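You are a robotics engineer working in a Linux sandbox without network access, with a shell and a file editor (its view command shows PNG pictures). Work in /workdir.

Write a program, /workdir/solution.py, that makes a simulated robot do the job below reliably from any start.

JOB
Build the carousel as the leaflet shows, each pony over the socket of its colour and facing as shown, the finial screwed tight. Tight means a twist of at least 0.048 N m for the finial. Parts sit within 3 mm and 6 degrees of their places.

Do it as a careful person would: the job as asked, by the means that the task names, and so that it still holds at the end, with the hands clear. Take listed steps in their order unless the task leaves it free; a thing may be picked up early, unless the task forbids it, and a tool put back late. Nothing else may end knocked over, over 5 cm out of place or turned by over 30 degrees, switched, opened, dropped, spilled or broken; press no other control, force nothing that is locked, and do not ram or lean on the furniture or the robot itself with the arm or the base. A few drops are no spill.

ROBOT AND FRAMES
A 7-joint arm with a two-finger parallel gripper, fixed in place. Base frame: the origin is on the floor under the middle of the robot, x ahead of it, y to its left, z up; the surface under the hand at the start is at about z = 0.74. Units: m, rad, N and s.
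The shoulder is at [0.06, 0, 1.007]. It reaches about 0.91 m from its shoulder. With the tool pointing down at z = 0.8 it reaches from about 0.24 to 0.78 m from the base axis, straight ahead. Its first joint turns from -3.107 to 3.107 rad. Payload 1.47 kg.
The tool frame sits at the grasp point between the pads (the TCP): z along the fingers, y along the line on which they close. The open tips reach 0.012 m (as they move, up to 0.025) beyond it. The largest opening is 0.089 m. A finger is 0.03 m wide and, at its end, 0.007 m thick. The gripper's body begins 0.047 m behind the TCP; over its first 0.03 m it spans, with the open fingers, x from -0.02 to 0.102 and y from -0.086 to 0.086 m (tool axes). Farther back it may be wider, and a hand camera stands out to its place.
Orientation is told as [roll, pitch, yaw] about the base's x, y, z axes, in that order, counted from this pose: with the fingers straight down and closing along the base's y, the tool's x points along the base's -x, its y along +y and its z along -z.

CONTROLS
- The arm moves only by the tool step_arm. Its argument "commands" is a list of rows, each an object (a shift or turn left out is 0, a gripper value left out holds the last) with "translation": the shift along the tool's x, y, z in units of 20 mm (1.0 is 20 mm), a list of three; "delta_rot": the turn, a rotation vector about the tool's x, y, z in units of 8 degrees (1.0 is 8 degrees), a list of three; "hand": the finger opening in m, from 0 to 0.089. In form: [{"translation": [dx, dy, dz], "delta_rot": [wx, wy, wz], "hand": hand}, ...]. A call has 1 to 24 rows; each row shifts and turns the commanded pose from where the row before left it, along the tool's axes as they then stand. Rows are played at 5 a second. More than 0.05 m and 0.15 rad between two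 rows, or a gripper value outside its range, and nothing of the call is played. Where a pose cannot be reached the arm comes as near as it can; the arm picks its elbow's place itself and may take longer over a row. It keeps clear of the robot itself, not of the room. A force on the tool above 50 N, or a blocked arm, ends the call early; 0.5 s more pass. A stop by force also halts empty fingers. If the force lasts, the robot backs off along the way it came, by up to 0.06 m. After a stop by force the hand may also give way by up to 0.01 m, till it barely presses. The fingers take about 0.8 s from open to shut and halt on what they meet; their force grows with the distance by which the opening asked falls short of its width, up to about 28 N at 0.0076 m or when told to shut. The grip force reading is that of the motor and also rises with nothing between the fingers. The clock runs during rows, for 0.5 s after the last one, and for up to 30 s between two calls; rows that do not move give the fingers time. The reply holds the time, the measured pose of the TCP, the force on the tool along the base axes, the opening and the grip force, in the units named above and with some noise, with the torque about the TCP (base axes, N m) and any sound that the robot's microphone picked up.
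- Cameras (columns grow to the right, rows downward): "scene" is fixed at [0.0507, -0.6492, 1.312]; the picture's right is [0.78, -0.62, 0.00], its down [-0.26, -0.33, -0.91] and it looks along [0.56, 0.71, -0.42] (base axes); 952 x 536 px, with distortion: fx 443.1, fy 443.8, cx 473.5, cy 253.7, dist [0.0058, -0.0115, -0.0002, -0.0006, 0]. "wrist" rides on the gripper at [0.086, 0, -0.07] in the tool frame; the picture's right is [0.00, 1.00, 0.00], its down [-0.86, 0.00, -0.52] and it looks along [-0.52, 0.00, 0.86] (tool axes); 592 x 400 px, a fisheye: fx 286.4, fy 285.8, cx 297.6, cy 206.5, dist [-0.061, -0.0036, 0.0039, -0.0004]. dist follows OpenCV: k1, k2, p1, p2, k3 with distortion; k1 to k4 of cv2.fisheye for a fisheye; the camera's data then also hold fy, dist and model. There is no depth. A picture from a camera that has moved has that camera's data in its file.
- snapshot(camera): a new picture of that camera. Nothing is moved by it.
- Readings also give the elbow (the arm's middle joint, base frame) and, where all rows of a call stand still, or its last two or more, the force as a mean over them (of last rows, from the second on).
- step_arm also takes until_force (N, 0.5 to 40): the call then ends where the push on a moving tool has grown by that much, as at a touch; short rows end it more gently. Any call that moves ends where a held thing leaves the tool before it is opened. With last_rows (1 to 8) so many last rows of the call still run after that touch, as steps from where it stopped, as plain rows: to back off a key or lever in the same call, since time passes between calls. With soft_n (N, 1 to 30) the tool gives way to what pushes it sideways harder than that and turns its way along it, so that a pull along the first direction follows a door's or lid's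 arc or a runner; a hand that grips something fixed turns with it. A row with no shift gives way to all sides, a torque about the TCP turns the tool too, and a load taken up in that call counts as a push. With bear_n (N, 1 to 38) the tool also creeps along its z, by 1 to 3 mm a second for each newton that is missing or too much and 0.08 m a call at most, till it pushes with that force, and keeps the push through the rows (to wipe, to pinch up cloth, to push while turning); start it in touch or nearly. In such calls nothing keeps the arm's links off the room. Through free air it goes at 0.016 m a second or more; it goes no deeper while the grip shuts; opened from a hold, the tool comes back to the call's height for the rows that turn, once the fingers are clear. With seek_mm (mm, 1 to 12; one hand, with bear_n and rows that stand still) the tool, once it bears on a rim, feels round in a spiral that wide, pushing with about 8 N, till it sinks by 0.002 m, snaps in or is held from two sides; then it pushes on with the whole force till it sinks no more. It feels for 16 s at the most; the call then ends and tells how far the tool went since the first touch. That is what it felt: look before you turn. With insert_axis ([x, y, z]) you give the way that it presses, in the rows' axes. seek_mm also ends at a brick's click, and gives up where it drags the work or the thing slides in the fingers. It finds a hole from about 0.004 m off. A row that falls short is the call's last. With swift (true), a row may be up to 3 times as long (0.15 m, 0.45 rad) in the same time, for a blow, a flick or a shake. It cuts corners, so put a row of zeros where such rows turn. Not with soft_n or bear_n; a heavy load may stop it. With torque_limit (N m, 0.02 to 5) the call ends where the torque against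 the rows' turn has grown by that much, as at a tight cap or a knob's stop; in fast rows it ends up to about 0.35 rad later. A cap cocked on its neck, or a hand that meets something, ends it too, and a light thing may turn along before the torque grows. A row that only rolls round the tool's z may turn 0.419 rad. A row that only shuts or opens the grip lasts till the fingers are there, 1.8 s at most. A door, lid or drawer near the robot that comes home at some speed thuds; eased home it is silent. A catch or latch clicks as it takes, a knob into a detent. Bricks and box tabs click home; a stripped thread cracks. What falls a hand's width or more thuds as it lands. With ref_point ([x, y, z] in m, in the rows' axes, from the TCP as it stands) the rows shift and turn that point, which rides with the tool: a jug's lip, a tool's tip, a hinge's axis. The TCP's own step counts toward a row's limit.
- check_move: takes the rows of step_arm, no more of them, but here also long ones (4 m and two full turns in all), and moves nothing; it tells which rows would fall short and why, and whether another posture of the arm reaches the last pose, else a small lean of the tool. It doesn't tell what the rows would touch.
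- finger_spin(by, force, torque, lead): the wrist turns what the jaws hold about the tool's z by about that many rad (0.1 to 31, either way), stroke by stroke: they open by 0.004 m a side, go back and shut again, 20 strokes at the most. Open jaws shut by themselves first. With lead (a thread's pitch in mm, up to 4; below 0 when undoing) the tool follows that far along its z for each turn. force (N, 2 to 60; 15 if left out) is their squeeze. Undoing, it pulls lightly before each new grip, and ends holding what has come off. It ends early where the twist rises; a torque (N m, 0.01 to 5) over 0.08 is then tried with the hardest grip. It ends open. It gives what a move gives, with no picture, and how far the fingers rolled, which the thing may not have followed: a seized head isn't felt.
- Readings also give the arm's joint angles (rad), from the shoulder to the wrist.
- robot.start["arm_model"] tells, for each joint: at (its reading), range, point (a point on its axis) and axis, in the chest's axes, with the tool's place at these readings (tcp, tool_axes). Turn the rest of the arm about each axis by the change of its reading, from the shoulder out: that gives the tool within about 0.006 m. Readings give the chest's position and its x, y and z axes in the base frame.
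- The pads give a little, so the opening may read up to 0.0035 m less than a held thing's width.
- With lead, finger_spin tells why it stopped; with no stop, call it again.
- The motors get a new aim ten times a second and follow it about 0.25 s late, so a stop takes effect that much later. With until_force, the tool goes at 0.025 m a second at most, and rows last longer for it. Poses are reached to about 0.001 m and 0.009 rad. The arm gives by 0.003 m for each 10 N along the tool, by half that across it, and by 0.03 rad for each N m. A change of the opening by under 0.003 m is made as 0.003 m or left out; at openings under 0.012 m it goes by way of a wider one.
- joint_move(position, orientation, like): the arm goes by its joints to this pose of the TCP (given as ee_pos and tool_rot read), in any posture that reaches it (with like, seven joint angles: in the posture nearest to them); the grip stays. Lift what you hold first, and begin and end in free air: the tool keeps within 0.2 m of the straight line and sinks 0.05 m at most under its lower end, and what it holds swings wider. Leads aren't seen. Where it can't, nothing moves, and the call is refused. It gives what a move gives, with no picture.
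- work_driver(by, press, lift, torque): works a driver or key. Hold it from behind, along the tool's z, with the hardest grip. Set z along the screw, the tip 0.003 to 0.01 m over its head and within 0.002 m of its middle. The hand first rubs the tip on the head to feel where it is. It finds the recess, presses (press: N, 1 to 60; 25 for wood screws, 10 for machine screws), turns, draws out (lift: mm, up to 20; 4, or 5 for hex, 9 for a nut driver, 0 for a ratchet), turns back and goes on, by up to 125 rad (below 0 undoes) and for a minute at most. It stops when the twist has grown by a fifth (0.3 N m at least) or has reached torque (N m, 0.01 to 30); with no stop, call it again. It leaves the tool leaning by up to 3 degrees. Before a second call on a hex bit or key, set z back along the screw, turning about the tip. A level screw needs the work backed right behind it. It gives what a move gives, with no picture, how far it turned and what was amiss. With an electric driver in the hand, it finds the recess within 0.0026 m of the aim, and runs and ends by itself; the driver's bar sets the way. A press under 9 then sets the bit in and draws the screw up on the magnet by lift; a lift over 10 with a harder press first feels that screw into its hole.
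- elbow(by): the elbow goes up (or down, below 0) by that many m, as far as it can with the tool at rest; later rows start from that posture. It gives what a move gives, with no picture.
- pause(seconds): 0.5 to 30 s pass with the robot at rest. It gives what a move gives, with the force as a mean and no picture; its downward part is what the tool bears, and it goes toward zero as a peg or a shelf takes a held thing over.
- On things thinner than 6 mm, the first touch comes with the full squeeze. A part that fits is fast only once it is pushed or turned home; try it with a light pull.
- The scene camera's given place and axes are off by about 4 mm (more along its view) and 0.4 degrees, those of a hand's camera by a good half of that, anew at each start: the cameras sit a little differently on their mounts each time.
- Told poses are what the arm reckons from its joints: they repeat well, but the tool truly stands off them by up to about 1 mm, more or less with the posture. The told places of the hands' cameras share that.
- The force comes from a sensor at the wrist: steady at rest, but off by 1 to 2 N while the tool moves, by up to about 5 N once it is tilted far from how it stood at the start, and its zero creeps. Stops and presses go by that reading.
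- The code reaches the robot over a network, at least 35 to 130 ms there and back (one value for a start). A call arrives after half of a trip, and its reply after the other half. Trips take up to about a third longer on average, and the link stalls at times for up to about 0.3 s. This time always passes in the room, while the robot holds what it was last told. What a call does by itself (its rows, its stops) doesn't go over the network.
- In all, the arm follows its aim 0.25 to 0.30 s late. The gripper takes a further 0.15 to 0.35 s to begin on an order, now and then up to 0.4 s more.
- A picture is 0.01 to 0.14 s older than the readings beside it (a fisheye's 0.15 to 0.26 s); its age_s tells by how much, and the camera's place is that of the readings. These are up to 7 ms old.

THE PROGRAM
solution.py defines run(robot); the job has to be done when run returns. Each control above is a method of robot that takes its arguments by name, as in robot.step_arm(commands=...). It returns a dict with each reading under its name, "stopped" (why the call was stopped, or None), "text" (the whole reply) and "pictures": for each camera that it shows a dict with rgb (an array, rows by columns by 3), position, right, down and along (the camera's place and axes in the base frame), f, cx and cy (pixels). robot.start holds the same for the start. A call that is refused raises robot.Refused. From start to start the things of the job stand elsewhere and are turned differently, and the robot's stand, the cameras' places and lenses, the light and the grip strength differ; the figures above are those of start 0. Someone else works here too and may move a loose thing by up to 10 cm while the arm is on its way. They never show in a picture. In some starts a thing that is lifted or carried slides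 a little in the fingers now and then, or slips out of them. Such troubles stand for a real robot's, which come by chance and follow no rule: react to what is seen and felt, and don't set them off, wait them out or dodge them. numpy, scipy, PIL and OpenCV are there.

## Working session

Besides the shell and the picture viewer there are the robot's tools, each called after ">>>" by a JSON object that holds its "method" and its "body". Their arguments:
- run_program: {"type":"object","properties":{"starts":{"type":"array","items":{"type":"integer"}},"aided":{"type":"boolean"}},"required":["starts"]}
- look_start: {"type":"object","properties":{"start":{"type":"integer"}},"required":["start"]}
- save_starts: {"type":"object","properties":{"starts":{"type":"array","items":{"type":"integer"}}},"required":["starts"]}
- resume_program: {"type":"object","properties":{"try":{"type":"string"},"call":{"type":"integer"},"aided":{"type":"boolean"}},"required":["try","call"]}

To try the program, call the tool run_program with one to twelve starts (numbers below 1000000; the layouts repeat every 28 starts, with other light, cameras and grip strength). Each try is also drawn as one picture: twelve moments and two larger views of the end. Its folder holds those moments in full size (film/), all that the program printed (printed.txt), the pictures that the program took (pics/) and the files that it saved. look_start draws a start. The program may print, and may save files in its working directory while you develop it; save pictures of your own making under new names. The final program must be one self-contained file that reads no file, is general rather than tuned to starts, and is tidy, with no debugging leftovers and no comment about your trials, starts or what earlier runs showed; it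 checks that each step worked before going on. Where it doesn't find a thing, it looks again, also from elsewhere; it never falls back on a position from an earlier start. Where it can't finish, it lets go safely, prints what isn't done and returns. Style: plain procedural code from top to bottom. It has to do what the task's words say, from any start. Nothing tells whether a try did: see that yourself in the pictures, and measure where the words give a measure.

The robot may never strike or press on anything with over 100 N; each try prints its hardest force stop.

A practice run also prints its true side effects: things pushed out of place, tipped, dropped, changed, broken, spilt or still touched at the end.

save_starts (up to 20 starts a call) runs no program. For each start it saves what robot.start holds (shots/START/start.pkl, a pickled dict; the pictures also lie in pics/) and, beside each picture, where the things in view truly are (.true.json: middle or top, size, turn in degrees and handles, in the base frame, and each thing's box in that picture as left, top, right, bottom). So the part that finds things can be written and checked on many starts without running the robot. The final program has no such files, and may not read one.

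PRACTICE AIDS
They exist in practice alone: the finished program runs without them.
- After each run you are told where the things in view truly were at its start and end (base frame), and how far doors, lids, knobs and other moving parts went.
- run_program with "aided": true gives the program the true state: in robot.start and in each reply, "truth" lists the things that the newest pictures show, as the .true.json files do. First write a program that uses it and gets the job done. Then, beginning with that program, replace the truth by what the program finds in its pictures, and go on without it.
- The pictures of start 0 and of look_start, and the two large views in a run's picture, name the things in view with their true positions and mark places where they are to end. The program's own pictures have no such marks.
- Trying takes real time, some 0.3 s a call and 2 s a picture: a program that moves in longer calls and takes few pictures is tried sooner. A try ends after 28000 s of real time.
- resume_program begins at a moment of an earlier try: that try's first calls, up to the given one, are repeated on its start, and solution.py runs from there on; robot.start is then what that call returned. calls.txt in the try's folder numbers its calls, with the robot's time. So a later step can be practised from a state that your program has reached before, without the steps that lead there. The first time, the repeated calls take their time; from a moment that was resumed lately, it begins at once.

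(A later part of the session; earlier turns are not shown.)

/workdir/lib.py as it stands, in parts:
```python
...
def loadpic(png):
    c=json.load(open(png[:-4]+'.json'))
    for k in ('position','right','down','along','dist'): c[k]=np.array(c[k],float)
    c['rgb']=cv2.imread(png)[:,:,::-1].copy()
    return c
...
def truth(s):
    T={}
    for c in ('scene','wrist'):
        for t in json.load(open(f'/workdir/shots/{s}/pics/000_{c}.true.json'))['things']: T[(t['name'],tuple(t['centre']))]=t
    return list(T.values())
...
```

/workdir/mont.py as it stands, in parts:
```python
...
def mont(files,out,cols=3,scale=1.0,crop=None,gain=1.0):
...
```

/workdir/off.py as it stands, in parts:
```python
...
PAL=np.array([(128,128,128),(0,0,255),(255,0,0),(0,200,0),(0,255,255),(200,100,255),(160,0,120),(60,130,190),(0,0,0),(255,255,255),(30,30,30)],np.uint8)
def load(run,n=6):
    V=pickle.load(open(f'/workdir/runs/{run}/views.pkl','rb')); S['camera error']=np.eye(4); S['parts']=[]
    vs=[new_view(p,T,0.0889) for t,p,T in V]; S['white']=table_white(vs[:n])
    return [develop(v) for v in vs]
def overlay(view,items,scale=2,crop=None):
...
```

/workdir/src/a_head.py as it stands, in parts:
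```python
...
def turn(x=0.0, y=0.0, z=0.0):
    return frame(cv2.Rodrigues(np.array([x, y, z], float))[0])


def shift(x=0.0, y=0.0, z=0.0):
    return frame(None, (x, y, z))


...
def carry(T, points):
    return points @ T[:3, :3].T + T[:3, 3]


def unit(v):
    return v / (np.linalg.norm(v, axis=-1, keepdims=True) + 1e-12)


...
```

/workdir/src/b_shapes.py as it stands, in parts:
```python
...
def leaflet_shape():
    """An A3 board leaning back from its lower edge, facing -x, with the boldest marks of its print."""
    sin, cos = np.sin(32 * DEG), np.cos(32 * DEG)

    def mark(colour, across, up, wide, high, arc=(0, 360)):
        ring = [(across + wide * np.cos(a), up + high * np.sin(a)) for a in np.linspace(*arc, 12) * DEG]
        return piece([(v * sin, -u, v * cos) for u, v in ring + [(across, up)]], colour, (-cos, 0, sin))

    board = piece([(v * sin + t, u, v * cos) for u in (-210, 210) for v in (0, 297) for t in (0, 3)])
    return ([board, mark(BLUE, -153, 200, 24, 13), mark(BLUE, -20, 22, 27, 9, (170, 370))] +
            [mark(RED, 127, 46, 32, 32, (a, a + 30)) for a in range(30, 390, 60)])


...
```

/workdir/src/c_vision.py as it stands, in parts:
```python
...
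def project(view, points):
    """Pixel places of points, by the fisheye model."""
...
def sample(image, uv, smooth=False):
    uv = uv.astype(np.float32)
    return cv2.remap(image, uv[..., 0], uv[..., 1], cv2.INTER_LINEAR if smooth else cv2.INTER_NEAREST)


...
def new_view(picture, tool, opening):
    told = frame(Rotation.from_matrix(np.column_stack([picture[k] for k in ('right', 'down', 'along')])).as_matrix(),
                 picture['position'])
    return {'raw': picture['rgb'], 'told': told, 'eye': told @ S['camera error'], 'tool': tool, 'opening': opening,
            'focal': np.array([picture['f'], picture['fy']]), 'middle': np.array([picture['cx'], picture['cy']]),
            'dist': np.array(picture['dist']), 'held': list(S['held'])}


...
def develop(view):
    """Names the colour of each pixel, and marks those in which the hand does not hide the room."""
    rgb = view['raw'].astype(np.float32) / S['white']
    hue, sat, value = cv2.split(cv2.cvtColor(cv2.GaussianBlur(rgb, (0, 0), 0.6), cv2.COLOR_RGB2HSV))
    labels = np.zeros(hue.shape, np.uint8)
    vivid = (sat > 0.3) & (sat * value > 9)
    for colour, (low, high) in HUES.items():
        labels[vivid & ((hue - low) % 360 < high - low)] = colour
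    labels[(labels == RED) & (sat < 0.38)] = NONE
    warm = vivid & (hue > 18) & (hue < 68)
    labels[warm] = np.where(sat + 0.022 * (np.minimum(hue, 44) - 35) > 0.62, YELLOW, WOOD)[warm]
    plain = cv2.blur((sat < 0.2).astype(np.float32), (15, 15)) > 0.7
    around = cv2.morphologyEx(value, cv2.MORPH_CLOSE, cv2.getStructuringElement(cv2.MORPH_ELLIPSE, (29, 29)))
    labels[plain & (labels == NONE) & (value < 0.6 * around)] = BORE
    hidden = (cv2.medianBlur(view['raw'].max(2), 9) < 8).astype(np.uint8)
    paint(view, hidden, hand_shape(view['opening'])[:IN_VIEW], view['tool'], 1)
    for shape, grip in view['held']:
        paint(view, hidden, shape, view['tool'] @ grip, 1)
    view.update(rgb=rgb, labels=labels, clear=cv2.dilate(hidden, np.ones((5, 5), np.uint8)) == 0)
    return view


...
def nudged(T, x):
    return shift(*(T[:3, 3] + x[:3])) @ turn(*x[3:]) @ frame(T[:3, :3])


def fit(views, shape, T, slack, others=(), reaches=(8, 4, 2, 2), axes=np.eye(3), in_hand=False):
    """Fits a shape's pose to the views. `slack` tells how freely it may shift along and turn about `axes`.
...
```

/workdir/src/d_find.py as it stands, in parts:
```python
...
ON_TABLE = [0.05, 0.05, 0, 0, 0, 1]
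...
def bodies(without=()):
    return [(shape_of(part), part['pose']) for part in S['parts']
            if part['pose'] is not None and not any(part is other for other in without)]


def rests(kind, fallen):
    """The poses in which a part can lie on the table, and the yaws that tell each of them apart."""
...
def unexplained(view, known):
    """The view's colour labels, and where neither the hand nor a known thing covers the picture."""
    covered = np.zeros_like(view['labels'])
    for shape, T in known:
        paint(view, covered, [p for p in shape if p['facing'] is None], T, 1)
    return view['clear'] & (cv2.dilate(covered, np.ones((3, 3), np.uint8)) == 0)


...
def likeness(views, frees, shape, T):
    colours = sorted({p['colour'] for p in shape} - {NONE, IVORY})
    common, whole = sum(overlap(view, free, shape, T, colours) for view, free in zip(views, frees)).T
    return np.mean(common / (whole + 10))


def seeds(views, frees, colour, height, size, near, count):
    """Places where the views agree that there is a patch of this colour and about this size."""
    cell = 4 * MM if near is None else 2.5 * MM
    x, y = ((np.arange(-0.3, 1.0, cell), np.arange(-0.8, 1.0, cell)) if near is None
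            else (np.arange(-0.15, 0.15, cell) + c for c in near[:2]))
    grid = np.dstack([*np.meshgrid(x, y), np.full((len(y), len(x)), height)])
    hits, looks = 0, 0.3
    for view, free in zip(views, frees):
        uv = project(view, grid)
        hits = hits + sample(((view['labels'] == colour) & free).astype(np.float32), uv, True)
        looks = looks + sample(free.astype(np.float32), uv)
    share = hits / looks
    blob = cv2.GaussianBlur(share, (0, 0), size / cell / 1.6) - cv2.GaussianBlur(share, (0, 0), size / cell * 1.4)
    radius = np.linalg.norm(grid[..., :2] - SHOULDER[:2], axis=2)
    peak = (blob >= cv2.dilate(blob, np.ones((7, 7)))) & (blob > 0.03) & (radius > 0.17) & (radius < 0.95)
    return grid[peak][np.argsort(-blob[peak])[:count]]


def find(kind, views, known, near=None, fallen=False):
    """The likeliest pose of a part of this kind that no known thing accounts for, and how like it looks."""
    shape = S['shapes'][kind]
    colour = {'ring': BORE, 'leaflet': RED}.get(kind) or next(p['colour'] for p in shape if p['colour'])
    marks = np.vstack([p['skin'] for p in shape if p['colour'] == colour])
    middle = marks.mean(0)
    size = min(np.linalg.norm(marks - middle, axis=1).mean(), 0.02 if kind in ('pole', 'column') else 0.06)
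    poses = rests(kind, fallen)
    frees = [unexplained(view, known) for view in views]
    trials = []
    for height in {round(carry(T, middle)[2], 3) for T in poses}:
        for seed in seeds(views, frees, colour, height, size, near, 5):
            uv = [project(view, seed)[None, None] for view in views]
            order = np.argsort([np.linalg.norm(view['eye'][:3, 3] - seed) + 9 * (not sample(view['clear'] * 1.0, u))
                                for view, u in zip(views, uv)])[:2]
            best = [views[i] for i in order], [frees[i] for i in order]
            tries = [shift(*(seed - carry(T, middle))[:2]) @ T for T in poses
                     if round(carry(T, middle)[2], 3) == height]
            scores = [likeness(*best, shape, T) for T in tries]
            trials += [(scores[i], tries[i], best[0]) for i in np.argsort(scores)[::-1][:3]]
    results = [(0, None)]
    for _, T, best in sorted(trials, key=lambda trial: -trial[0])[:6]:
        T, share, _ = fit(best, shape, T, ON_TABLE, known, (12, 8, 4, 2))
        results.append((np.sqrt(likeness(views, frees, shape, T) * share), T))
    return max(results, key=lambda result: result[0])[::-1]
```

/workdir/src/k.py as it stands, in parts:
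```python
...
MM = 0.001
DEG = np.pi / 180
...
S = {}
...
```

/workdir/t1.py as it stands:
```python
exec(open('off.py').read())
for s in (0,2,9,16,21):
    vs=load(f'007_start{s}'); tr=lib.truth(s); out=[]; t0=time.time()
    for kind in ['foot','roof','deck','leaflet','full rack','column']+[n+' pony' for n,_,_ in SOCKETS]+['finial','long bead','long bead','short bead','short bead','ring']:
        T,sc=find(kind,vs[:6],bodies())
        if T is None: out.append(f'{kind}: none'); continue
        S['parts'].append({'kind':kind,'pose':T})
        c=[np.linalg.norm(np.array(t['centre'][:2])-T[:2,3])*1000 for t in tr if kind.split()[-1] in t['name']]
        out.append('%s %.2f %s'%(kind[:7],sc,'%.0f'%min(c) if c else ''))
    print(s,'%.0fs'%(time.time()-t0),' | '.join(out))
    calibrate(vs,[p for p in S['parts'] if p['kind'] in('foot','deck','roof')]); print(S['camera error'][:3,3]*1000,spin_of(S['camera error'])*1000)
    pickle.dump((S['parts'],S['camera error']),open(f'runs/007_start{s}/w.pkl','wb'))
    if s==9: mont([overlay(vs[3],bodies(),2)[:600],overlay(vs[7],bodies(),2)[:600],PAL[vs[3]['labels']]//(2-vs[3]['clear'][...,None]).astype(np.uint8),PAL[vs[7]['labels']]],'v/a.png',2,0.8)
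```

```bash
cd /workdir && cat lib.py mont.py && ls runs runs/005_start0/pics | head -60 | tr '\n' ' ' && cat runs/005_start0/pics/006_wrist.json && nproc && free -g | head -2 && python3 -c "
import lib
for t in lib.truth(0): print({k:v for k,v in t.items() if k!='box'})"
```

```text
import numpy as np, cv2, json, pickle, glob, os
def loadpic(png):
    c=json.load(open(png[:-4]+'.json'))
    for k in ('position','right','down','along','dist'): c[k]=np.array(c[k],float)
    c['rgb']=cv2.imread(png)[:,:,::-1].copy()
    return c
def axes(c): return np.array([c['right'],c['down'],c['along']],float)
def project(c,P):
    P=np.asarray(P,float); q=(P-c['position'])@axes(c).T
    d=c['dist']
    if c['model']=='fisheye':
        r=np.hypot(q[...,0],q[...,1])+1e-12; t=np.arctan2(r,q[...,2]); t2=t*t
        s=t*(1+t2*(d[0]+t2*(d[1]+t2*(d[2]+t2*d[3]))))/r
        x,y=q[...,0]*s,q[...,1]*s
    else:
        a,b=q[...,0]/q[...,2],q[...,1]/q[...,2]; r2=a*a+b*b
        k=1+r2*(d[0]+r2*(d[1]+r2*d[4]))
        x=a*k+2*d[2]*a*b+d[3]*(r2+2*a*a); y=b*k+d[2]*(r2+2*b*b)+2*d[3]*a*b
    return np.stack([c['cx']+c['f']*x,c['cy']+c['fy']*y],-1)
def rays(c,uv):
    uv=np.asarray(uv,float); x=(uv[...,0]-c['cx'])/c['f']; y=(uv[...,1]-c['cy'])/c['fy']; d=c['dist']
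    if c['model']=='fisheye':
        r=np.hypot(x,y)+1e-12; t=r.copy()
        for _ in range(12):
            t2=t*t; t=r/(1+t2*(d[0]+t2*(d[1]+t2*(d[2]+t2*d[3]))))
        q=np.stack([np.sin(t)*x/r,np.sin(t)*y/r,np.cos(t)],-1)
    else:
        a,b=x.copy(),y.copy()
        for _ in range(10):
            r2=a*a+b*b; k=1+r2*(d[0]+r2*(d[1]+r2*d[4]))
            a,b=(x-2*d[2]*a*b-d[3]*(r2+2*a*a))/k,(y-d[2]*(r2+2*b*b)-2*d[3]*a*b)/k
        q=np.stack([a,b,np.ones_like(a)],-1); q/=np.linalg.norm(q,axis=-1,keepdims=True)
    return q@axes(c)
def onplane(c,uv,z):
    r=rays(c,uv); return c['position']+r*((z-c['position'][2])/r[...,2])[...,None]
def truth(s):
    T={}
    for c in ('scene','wrist'):
        for t in json.load(open(f'/workdir/shots/{s}/pics/000_{c}.true.json'))['things']: T[(t['name'],tuple(t['centre']))]=t
    return list(T.values())
def start(s): return pickle.load(open(f'/workdir/shots/{s}/start.pkl','rb'))
import sys,cv2,numpy as np
def mont(files,out,cols=3,scale=1.0,crop=None,gain=1.0):
    ims=[]
    for f in files:
        im=cv2.imread(f) if isinstance(f,str) else f
        if crop: im=im[crop[1]:crop[3],crop[0]:crop[2]]
        im=cv2.resize(im,None,fx=scale,fy=scale,interpolation=cv2.INTER_CUBIC if scale>1 else cv2.INTER_AREA)
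        im=np.clip(im*float(gain),0,255).astype(np.uint8)
        if isinstance(f,str): cv2.putText(im,f.split('/')[-1][:-4],(4,14),0,0.5,(0,255,255),1)
        ims.append(im)
    h=max(i.shape[0] for i in ims); w=max(i.shape[1] for i in ims)
    ims=[np.pad(i,((0,h-i.shape[0]),(0,w-i.shape[1]),(0,0))) for i in ims]
    while len(ims)%cols: ims.append(np.zeros_like(ims[0]))
    cv2.imwrite(out,np.vstack([np.hstack(ims[i:i+cols]) for i in range(0,len(ims),cols)]))
runs: 002_start1 004_start0 005_start0 006_start0 007_start0 007_start16 007_start2 007_start21 007_start9  runs/005_start0/pics: 000_scene.json 000_scene.png 000_wrist.json 000_wrist.png 006_wrist.json 006_wrist.png 012_wrist.json 012_wrist.png 018_wrist.json 018_wrist.png 024_wrist.json 024_wrist.png 030_wrist.json 030_wrist.png 036_wrist.json 036_wrist.png 042_wrist.json 042_wrist.png 048_wrist.json 048_wrist.png 054_wrist.json 054_wrist.png 060_wrist.json 060_wrist.png 066_wrist.json 066_wrist.png 073_wrist.json 073_wrist.png 079_wrist.json 079_wrist.png 085_wrist.json 085_wrist.png 091_wrist.json 091_wrist.png {"position": [0.6008, 0.2684, 0.919], "right": [-0.3899, 0.9209, 0.0064], "down": [0.7881, 0.3302, 0.5196], "along": [0.4763, 0.2077, -0.8544], "f": 286.4, "cx": 297.6, "cy": 206.5, "fy": 285.8, "dist": [-0.061, -0.0036, 0.0039, -0.0004], "model": "fisheye", "age_s": 0.185}2
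               total        used        free      shared  buff/cache   available
Mem:               3           0           3           0           0           3
{'name': 'carousel foot', 'centre': [0.475, -0.046, 0.84], 'size': [0.176, 0.176, 0.201], 'yaw': 177.0, 'tilt': 0, 'foot_top_z': [0.74, 0.941]}
{'name': 'bearing ring', 'centre': [0.643, 0.067, 0.744], 'size': [0.038, 0.038, 0.008], 'yaw': 26.0, 'tilt': 0, 'foot_top_z': [0.74, 0.748]}
{'name': 'carousel deck', 'centre': [0.656, 0.293, 0.757], 'size': [0.157, 0.157, 0.034], 'yaw': 166.0, 'tilt': 0, 'foot_top_z': [0.74, 0.774]}
{'name': 'carousel pole', 'centre': [0.582, -0.204, 0.797], 'size': [0.008, 0.008, 0.104], 'yaw': -97.0, 'tilt': 0, 'foot_top_z': [0.745, 0.849]}
{'name': 'short bead', 'centre': [0.467, -0.373, 0.746], 'size': [0.019, 0.019, 0.012], 'yaw': 71.0, 'tilt': 0, 'foot_top_z': [0.74, 0.752]}
{'name': 'wooden pony', 'centre': [0.324, -0.283, 0.768], 'size': [0.068, 0.016, 0.056], 'yaw': 97.0, 'tilt': 0, 'foot_top_z': [0.74, 0.796]}
{'name': 'carousel pole', 'centre': [0.577, -0.247, 0.797], 'size': [0.008, 0.008, 0.104], 'yaw': -97.0, 'tilt': 0, 'foot_top_z': [0.745, 0.849]}
{'name': 'long bead', 'centre': [0.644, -0.204, 0.754], 'size': [0.019, 0.019, 0.028], 'yaw': -9.0, 'tilt': 0, 'foot_top_z': [0.74, 0.768]}
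{'name': 'wooden pony', 'centre': [0.616, -0.084, 0.768], 'size': [0.068, 0.016, 0.056], 'yaw': -61.0, 'tilt': 0, 'foot_top_z': [0.74, 0.796]}
{'name': 'carousel pole', 'centre': [0.571, -0.291, 0.797], 'size': [0.008, 0.008, 0.104], 'yaw': -97.0, 'tilt': 0, 'foot_top_z': [0.745, 0.849]}
{'name': 'short bead', 'centre': [0.395, -0.327, 0.746], 'size': [0.019, 0.019, 0.012], 'yaw': 172.0, 'tilt': 0, 'foot_top_z': [0.74, 0.752]}
{'name': 'wooden pony', 'centre': [0.297, -0.126, 0.768], 'size': [0.068, 0.016, 0.056], 'yaw': 118.0, 'tilt': 0, 'foot_top_z': [0.74, 0.796]}
{'name': 'carousel pole', 'centre': [0.566, -0.335, 0.797], 'size': [0.008, 0.008, 0.104], 'yaw': -97.0, 'tilt': 0, 'foot_top_z': [0.745, 0.849]}
{'name': 'long bead', 'centre': [0.271, -0.273, 0.754], 'size': [0.019, 0.019, 0.028], 'yaw': -180.0, 'tilt': 0, 'foot_top_z': [0.74, 0.768]}
{'name': 'wooden pony', 'centre': [0.707, -0.388, 0.768], 'size': [0.068, 0.016, 0.056], 'yaw': 44.0, 'tilt': 0, 'foot_top_z': [0.74, 0.796]}
{'name': 'striped column', 'centre': [0.512, 0.252, 0.781], 'size': [0.031, 0.031, 0.083], 'yaw': -144.0, 'tilt': 0, 'foot_top_z': [0.74, 0.823]}
```

```bash
cd /workdir && cat > t2.py <<'E'
exec(open('off.py').read())
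ims=[]
for s in (2,9,16,21):
    vs=load(f'007_start{s}')[:6]
    S['camera error']=pickle.load(open(f'runs/007_start{s}/w.pkl','rb'))[1]
    frees=[v['clear'] for v in vs]
    sd=seeds(vs,frees,RED,0.76,0.05,None,5); print(s,sd[:,:2].round(2).tolist())
    T,sc=find('roof',vs,[]); print(T[:2,3],sc)
    v=min(vs,key=lambda v:np.linalg.norm(project(v,sd[0])-(296,130)))
    u=project(v,sd[0]).astype(int); x0=np.clip(u[0]-100,0,392); y0=np.clip(u[1]-80,0,240)
    ims+= [overlay(v,[(S['shapes']['roof'],T)],2,(x0,y0,x0+200,y0+160)), cv2.resize(PAL[v['labels']][y0:y0+160,x0:x0+200],None,fx=2,fy=2,interpolation=0)]
mont(ims,'v/a.png',4,0.8)
E
python3 t2.py
```

```text
2 [[0.09, 0.62], [0.7, 0.4], [0.34, 0.76], [0.6, 0.55]]
[0.08 0.64] 0.1694697704376214
9 [[0.04, 0.62], [0.7, 0.65], [0.42, 0.56], [0.59, 0.78], [0.47, 0.18]]
[0.03 0.63] 0.18211473887709684
16 [[0.01, 0.62], [0.58, 0.55], [0.7, 0.66], [0.17, 0.78], [0.49, 0.67]]
[0.01 0.63] 0.15001454435924685
21 [[0.11, 0.62], [0.77, 0.43], [0.66, 0.55]]
[0.11 0.64] 0.14378722287594015
```

View /workdir/v/a.png

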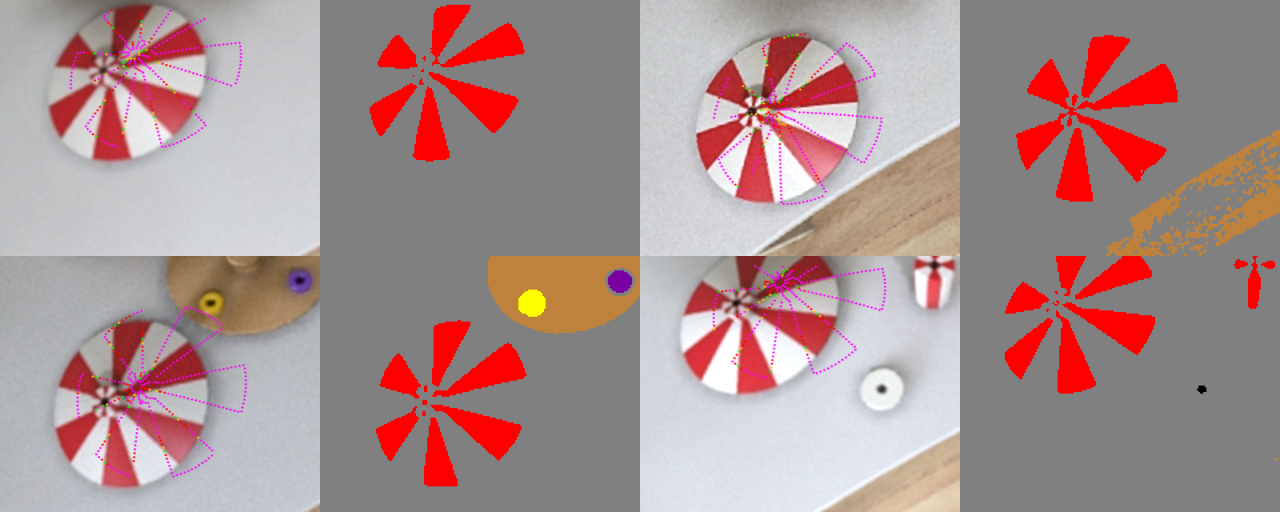

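```bash
cd /workdir && python3 - <<'E'
s=open('src/d_find.py').read()
s=s.replace("hits, looks = 0, 0.3","hits, looks = 0, 0").replace("share = hits / looks","share = hits / np.maximum(looks, 1)")
s=s.replace('''def find(kind''','''def climb(views, frees, shape, T, size):
    """Shifts and turns a pose over the table for as long as that makes it look more like the pictures."""
    best = likeness(views, frees, shape, T)
    for step in np.array([0.4, 0.4, 0.2, 0.2, 0.1]):
        for move in np.diag([size, size, 0, 0, 0, 0.5])[[0, 1, 5]] * step:
            for trial in (nudged(T, move), nudged(T, -move)):
                score = likeness(views, frees, shape, trial)
                if score > best:
                    best, T = score, trial
    return T


def find(kind''')
s=s.replace("trials += [(scores[i], tries[i], best[0]) for","trials += [(scores[i], tries[i], best) for")
s=s.replace("T, share, _ = fit(best, shape, T, ON_TABLE, known, (12, 8, 4, 2))","T, share, _ = fit(best[0], shape, climb(*best, shape, T, size), ON_TABLE, known, (8, 4, 2))")
open('src/d_find.py','w').write(s)
E
sed -i '$d' t1.py; cat >> t1.py <<'E'
    P={p['kind']:p for p in S['parts']}
    for k,c,w,h in (('leaflet',(0.08,0,0.12),150,110),('ring',None,60,44)):
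        c=carry(P[k]['pose'],np.array(c)) if c else np.array([t['centre'] for t in tr if 'ring' in t['name']][0])
        v=min(vs[:6],key=lambda v:np.linalg.norm(project(v,c)-(296,130))); u=project(v,c).astype(int); x0=np.clip(u[0]-w,0,592-2*w); y0=np.clip(u[1]-h,0,400-2*h)
        ims.append(cv2.resize(overlay(v,bodies(),2,(x0,y0,x0+2*w,y0+2*h)),(300,220),interpolation=cv2.INTER_AREA)); ims.append(cv2.resize(PAL[v['labels']][y0:y0+2*h,x0:x0+2*w],(300,220),interpolation=0))
mont(ims,'v/a.png',4,1)
E
sed -i '1a ims=[]' t1.py; python3 t1.py
```

```text
0 4s foot 0.96 2 | roof 0.76  | deck 0.81 4 | leaflet 0.69  | full ra 0.74  | column 0.64 3 | purple  0.84 3 | pink po 0.88 5 | green p 0.86 2 | yellow  0.80 6 | finial 0.75  | long be 0.81 4 | long be 0.70 3 | short b 0.86 3 | short b 0.84 3 | ring 0.58 2
[ 1.79 -1.03 -2.08] [-1.93  1.72 -1.72]
2 4s foot 0.96 2 | roof 0.17  | deck 0.78 2 | leaflet 0.56  | full ra 0.70  | column 0.60 4 | purple  0.76 4 | pink po 0.88 3 | green p 0.85 5 | yellow  0.81 4 | finial 0.65  | long be 0.76 1 | long be 0.74 1 | short b 0.76 1 | short b 0.73 2 | ring 0.25 489
[ 0.5  -2.91 -1.62] [ 0.83 -1.12  0.04]
9 3s foot 0.87 2 | roof 0.73  | deck 0.75 3 | leaflet 0.59  | full ra 0.73  | column 0.76 1 | purple  0.76 5 | pink po 0.80 2 | green p 0.84 5 | yellow  0.87 3 | finial 0.74  | long be 0.82 0 | long be 0.81 4 | short b 0.87 2 | short b 0.80 2 | ring 0.23 259
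[-1.88 -2.69  4.04] [-2.55  2.7   2.44]
16 4s foot 0.95 2 | roof 0.66  | deck 0.79 1 | leaflet 0.15  | full ra 0.71  | column 0.56 4 | purple  0.80 3 | pink po 0.88 2 | green p 0.79 3 | yellow  0.86 3 | finial 0.64  | long be 0.18 344 | long be 0.13 342 | short b 0.79 2 | short b 0.78 2 | ring 0.44 1044
[-1.6   1.43 -1.21] [ 0.6   0.09 -3.35]
21 4s foot 0.97 3 | roof 0.69  | deck 0.81 4 | leaflet 0.64  | full ra 0.74  | column 0.54 3 | purple  0.86 2 | pink po 0.90 4 | green p 0.81 2 | yellow  0.85 5 | finial 0.72  | long be 0.84 3 | long be 0.80 3 | short b 0.76 4 | short b 0.76 3 | ring 0.30 1167
[ 1.38 -0.56 -1.56] [-1.35  2.71 -0.55]
```

View /workdir/v/a.png

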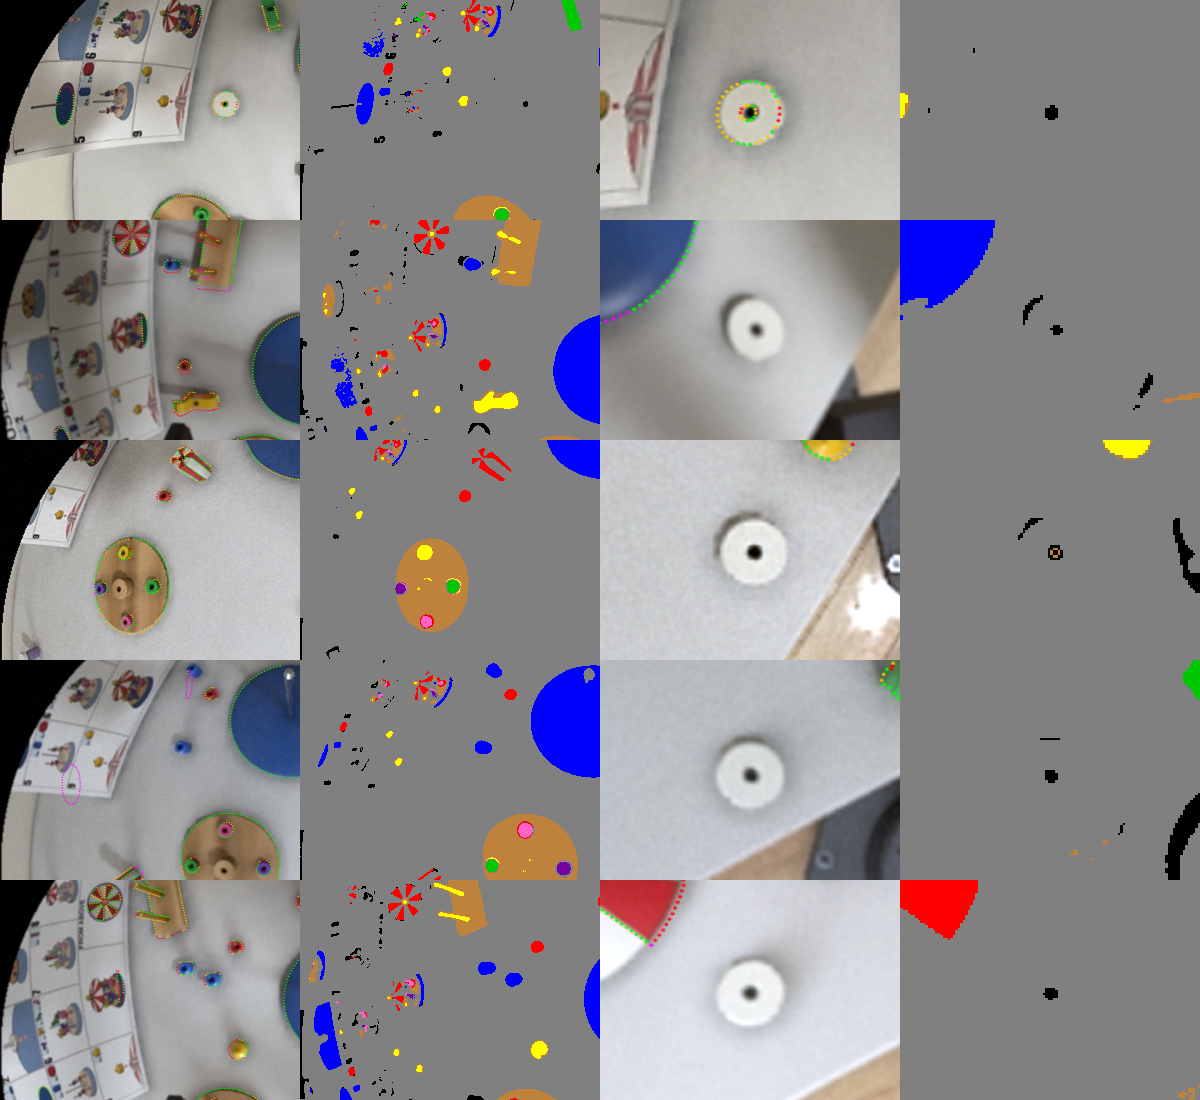

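```bash
cd /workdir && python3 - <<'E'
s=open('src/c_vision.py').read()
old=s[s.index("    plain = cv2.blur("):s.index("    hidden = (cv2.medianBlur")]
new='''    plain = np.where(sat < 0.2, value, 0)
    around = np.max([cv2.erode(plain, cv2.circle(np.zeros((2 * r + 1,) * 2, np.uint8), (r, r), r, 1))
                     for r in (6, 9, 13, 18)], 0)
    spots = cv2.dilate(np.where(value < 0.6 * around, around, 0), np.ones((15, 15)))
    labels[value < 0.68 * spots] = BORE
'''
s=s.replace(old,new)
s=s.replace("    labels[value < 0.68 * spots] = BORE\n","    labels[(value < 0.68 * spots) & ((sat < 0.3) | (value < 0.4 * spots))] = BORE\n")
open('src/c_vision.py','w').write(s)
s=open('src/d_find.py').read()
old=s[s.index("def find(kind"):]
new='''def landmarks(kind):
    """The colour, middle and size of each patch that a search for this kind of part can start from."""
    shape = S['shapes'][kind]
    colour = BORE if kind == 'ring' else next(p['colour'] for p in shape if p['colour'])
    groups = [[p] for p in shape[1:4]] + [shape[4:]] if kind == 'leaflet' else [
        [p for p in shape if p['colour'] == colour]]
    for group in groups:
        points = np.vstack([p['skin'] for p in group])
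        middle = (points.min(0) + points.max(0)) / 2 if kind == 'roof' else points.mean(0)
        size = np.linalg.norm(points - middle, axis=1).mean()
        yield group[0]['colour'], middle, min(size, 0.02 if kind in ('pole', 'column') else 0.06)


def find(kind, views, known, near=None, fallen=False):
    """The likeliest pose of a part of this kind that no known thing accounts for, and how like it looks."""
    shape = S['shapes'][kind]
    poses = rests(kind, fallen)
    frees = [unexplained(view, known) for view in views]
    trials = []
    for colour, middle, size in landmarks(kind):
        heights = [round(carry(T, middle)[2], 3) for T in poses]
        for height in set(heights):
            for seed in seeds(views, frees, colour, height, size, near, 5):
                shown = [sample(view['clear'] * 1.0, project(view, seed[None, None])).item() for view in views]
                order = np.argsort([np.linalg.norm(view['eye'][:3, 3] - seed) for view in views] - np.array(shown))[:2]
                best = [views[i] for i in order], [frees[i] for i in order]
                tries = [shift(*(seed - carry(T, middle))[:2]) @ T for T, z in zip(poses, heights) if z == height]
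                scores = [likeness(*best, shape, T) for T in tries]
                trials += [(scores[i], tries[i], best, size) for i in np.argsort(scores)[::-1][:3]]
    results = [(0, None)]
    for _, T, best, size in sorted(trials, key=lambda trial: -trial[0])[:8]:
        T, share, _ = fit(best[0], shape, climb(*best, shape, T, size), ON_TABLE, known, (8, 4, 2))
        results.append((np.sqrt(likeness(views, frees, shape, T) * share), T))
    return max(results, key=lambda result: result[0])[::-1]
'''
s=s.replace(old,new)
open('src/d_find.py','w').write(s)
E
cat > t2.py <<'E'
exec(open('off.py').read())
print([(c,m*1000,s) for c,m,s in landmarks('roof')])
vs=load('007_start0')
parts,S['camera error']=pickle.load(open('runs/007_start0/w.pkl','rb'))
T=[p for p in parts if p['kind']=='leaflet'][0]['pose']
ims=[]
for f in sorted(glob.glob('runs/006_start0/pics/*wrist.png')):
    v=new_view(lib.loadpic(f),np.eye(4),0.088)
    u=project(v,carry(T,np.array([0.08,0,0.126])))
    if abs(u[0]-296)<150 and abs(u[1]-200)<150:
        a,b=np.meshgrid(np.arange(-240,240,.8),np.arange(320,-20,-.8))
        P=carry(T,np.dstack([b*np.sin(32*DEG),-a,b*np.cos(32*DEG)])*MM)
        im=np.clip(sample(v['raw'],project(v,P),True)[:,:,::-1]*1.4,0,255).astype(np.uint8)
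        for x in range(-200,201,50): cv2.line(im,(int((x+240)/.8),0),(int((x+240)/.8),999),(0,255,0) if x==0 else (200,200,0),1)
        for y in range(0,301,50): cv2.line(im,(0,int((320-y)/.8)),(999,int((320-y)/.8)),(200,200,0),1)
        ims.append(im); print(f)
mont(ims[:2],'v/a.png',2)
E
python3 t2.py
```

```text
[(1, array([ 0.  ,  0.  , 24.99]), np.float64(0.054263799873380626))]
runs/006_start0/pics/090_wrist.png
runs/006_start0/pics/094_wrist.png
runs/006_start0/pics/097_wrist.png
runs/006_start0/pics/101_wrist.png
runs/006_start0/pics/105_wrist.png
runs/006_start0/pics/109_wrist.png
```

View /workdir/v/a.png

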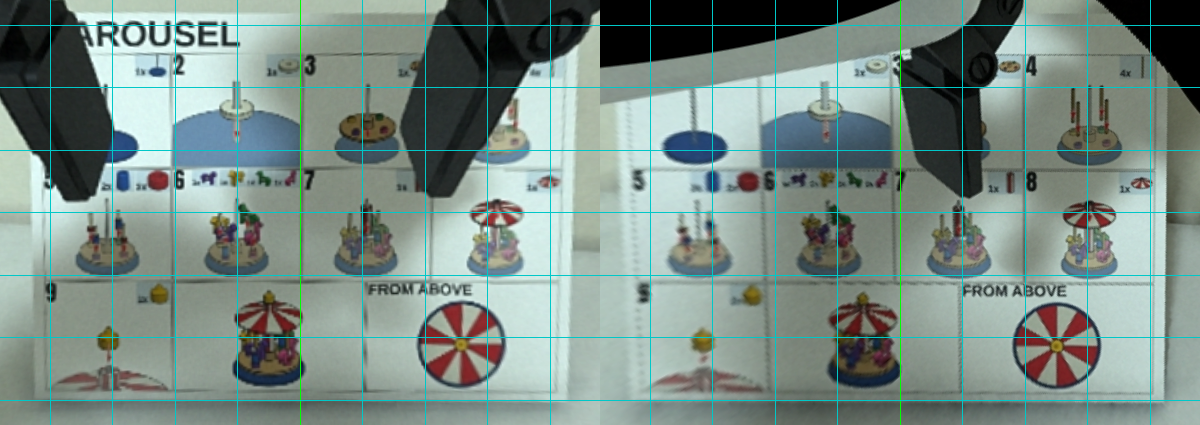

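```bash
cd /workdir && python3 - <<'E'
s=open('src/b_shapes.py').read()
s=s.replace("for v in (0, 297) for t","for v in (0, 310) for t")
s=s.replace("    return ([board, mark(BLUE, -153, 200, 24, 13), mark(BLUE, -20, 22, 27, 9, (170, 370))] +\n","    return ([board, mark(BLUE, -158, 202, 25, 14), mark(BLUE, -24, 22, 28, 10, (170, 370)),\n             mark(YELLOW, -153, 49, 9, 9), mark(YELLOW, -114, 85, 8, 8), mark(RED, -116, 175, 9, 9)] +\n")
open('src/b_shapes.py','w').write(s)
s=open('src/d_find.py').read()
s=s.replace("[[p] for p in shape[1:4]] + [shape[4:]] if","[shape[1:2], shape[3:4], shape[6:]] if")
s=s.replace("middle = (points.min(0) + points.max(0)) / 2 if kind == 'roof' else points.mean(0)","middle = points.mean(0)")
open('src/d_find.py','w').write(s)
E
python3 t1.py; python3 -c "
exec(open('off.py').read())
print([(c,m*1000,s) for c,m,s in landmarks('roof')])"
```

```text
0 4s foot 0.96 2 | roof 0.76  | deck 0.81 4 | leaflet 0.65  | full ra 0.74  | column 0.64 3 | purple  0.84 3 | pink po 0.88 5 | green p 0.86 2 | yellow  0.80 6 | finial 0.75  | long be 0.80 4 | long be 0.68 3 | short b 0.84 3 | short b 0.81 3 | ring 0.61 2
[ 1.79 -1.03 -2.08] [-1.93  1.72 -1.72]
2 4s foot 0.96 2 | roof 0.17  | deck 0.78 2 | leaflet 0.47  | full ra 0.70  | column 0.60 4 | purple  0.76 4 | pink po 0.88 3 | green p 0.85 5 | yellow  0.81 4 | finial 0.65  | long be 0.76 1 | long be 0.74 1 | short b 0.76 1 | short b 0.73 2 | ring 0.56 1
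[ 0.5  -2.91 -1.62] [ 0.83 -1.12  0.04]
9 4s foot 0.87 2 | roof 0.73  | deck 0.75 3 | leaflet 0.56  | full ra 0.73  | column 0.76 1 | purple  0.76 5 | pink po 0.80 2 | green p 0.84 5 | yellow  0.87 3 | finial 0.74  | long be 0.81 0 | long be 0.80 4 | short b 0.87 2 | short b 0.77 2 | ring 0.63 2
[-1.88 -2.69  4.04] [-2.55  2.7   2.44]
16 4s foot 0.95 2 | roof 0.66  | deck 0.79 1 | leaflet 0.50  | full ra 0.71  | column 0.56 4 | purple  0.80 3 | pink po 0.88 2 | green p 0.79 3 | yellow  0.86 3 | finial 0.64  | long be 0.88 3 | long be 0.86 3 | short b 0.78 2 | short b 0.74 2 | ring 0.58 1
[-1.59  1.43 -1.22] [ 0.61  0.09 -3.36]
21 4s foot 0.97 3 | roof 0.69  | deck 0.81 4 | leaflet 0.57  | full ra 0.74  | column 0.54 3 | purple  0.86 2 | pink po 0.90 4 | green p 0.81 2 | yellow  0.85 5 | finial 0.72  | long be 0.84 3 | long be 0.80 3 | short b 0.76 4 | short b 0.75 3 | ring 0.54 3
[ 1.38 -0.56 -1.56] [-1.35  2.71 -0.55]
[(1, array([-0.41,  0.11, 17.65]), np.float64(0.05474044281451843))]
```

```bash
cd /workdir && cat > t2.py <<'E'
exec(open('off.py').read())
vs=load('007_start2')[:6]
frees=[v['clear'] for v in vs]; sh=S['shapes']['roof']
sd=seeds(vs,frees,RED,0.758,0.0547,None,5); print(sd)
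for dx in np.arange(-.03,.031,.01):
    print([round(max(likeness(vs[4:],frees[4:],sh,shift(sd[0,0]+dx,sd[0,1]+dy,TABLE)@turn(z=a*DEG)) for a in range(0,60,15)),2).item() for dy in np.arange(-.03,.031,.01)])
print(find('roof',vs,[]))
E
python3 t2.py
```

```text
[[0.09 0.63 0.76]
 [0.7  0.4  0.76]
 [0.34 0.76 0.76]
 [0.6  0.55 0.76]
 [0.65 0.64 0.76]]
[0.2, 0.2, 0.24, 0.27, 0.29, 0.39, 0.56]
[0.19, 0.2, 0.25, 0.29, 0.27, 0.4, 0.58]
[0.19, 0.2, 0.23, 0.29, 0.29, 0.34, 0.46]
[0.18, 0.2, 0.22, 0.26, 0.29, 0.31, 0.32]
[0.19, 0.22, 0.22, 0.25, 0.28, 0.3, 0.32]
[0.2, 0.23, 0.24, 0.22, 0.26, 0.27, 0.27]
[0.18, 0.21, 0.22, 0.21, 0.22, 0.23, 0.22]
(array([[ 0.9 , -0.43,  0.  ,  0.07],
       [ 0.43,  0.9 , -0.  ,  0.63],
       [-0.  ,  0.  ,  1.  ,  0.74],
       [ 0.  ,  0.  ,  0.  ,  1.  ]]), np.float64(0.1715983370493877))
```

```bash
cd /workdir && python3 - <<'E'
s=open('src/d_find.py').read()
old=s[s.index("        hits = hits + sample"):s.index("    blob = cv2")]
new='''        weight = unit(view['eye'][:3, 3] - grid)[..., 2] ** 4
        hits = hits + weight * sample(((view['labels'] == colour) & free).astype(np.float32), uv, True)
        looks = looks + weight * sample(free.astype(np.float32), uv)
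    share = hits / np.maximum(looks, 0.1)
'''
s=s.replace(old,new)
open('src/d_find.py','w').write(s)
E
cat >> t2.py <<'E'
ims=[]
for v in vs[2:]:
    x,y=np.meshgrid(np.arange(-.1,.3,.0013),np.arange(.85,.45,-.0013)); uv=project(v,np.dstack([x,y,0*x+.758]))
    ims.append(sample(v['raw'][:,:,::-1]//(2-v['clear'][...,None]).astype(np.uint8),uv,True))
mont(ims,'v/a.png',4)
E
python3 t2.py | head -3
```

```text
[[0.08 0.65 0.76]
 [0.7  0.4  0.76]
 [0.34 0.76 0.76]
```

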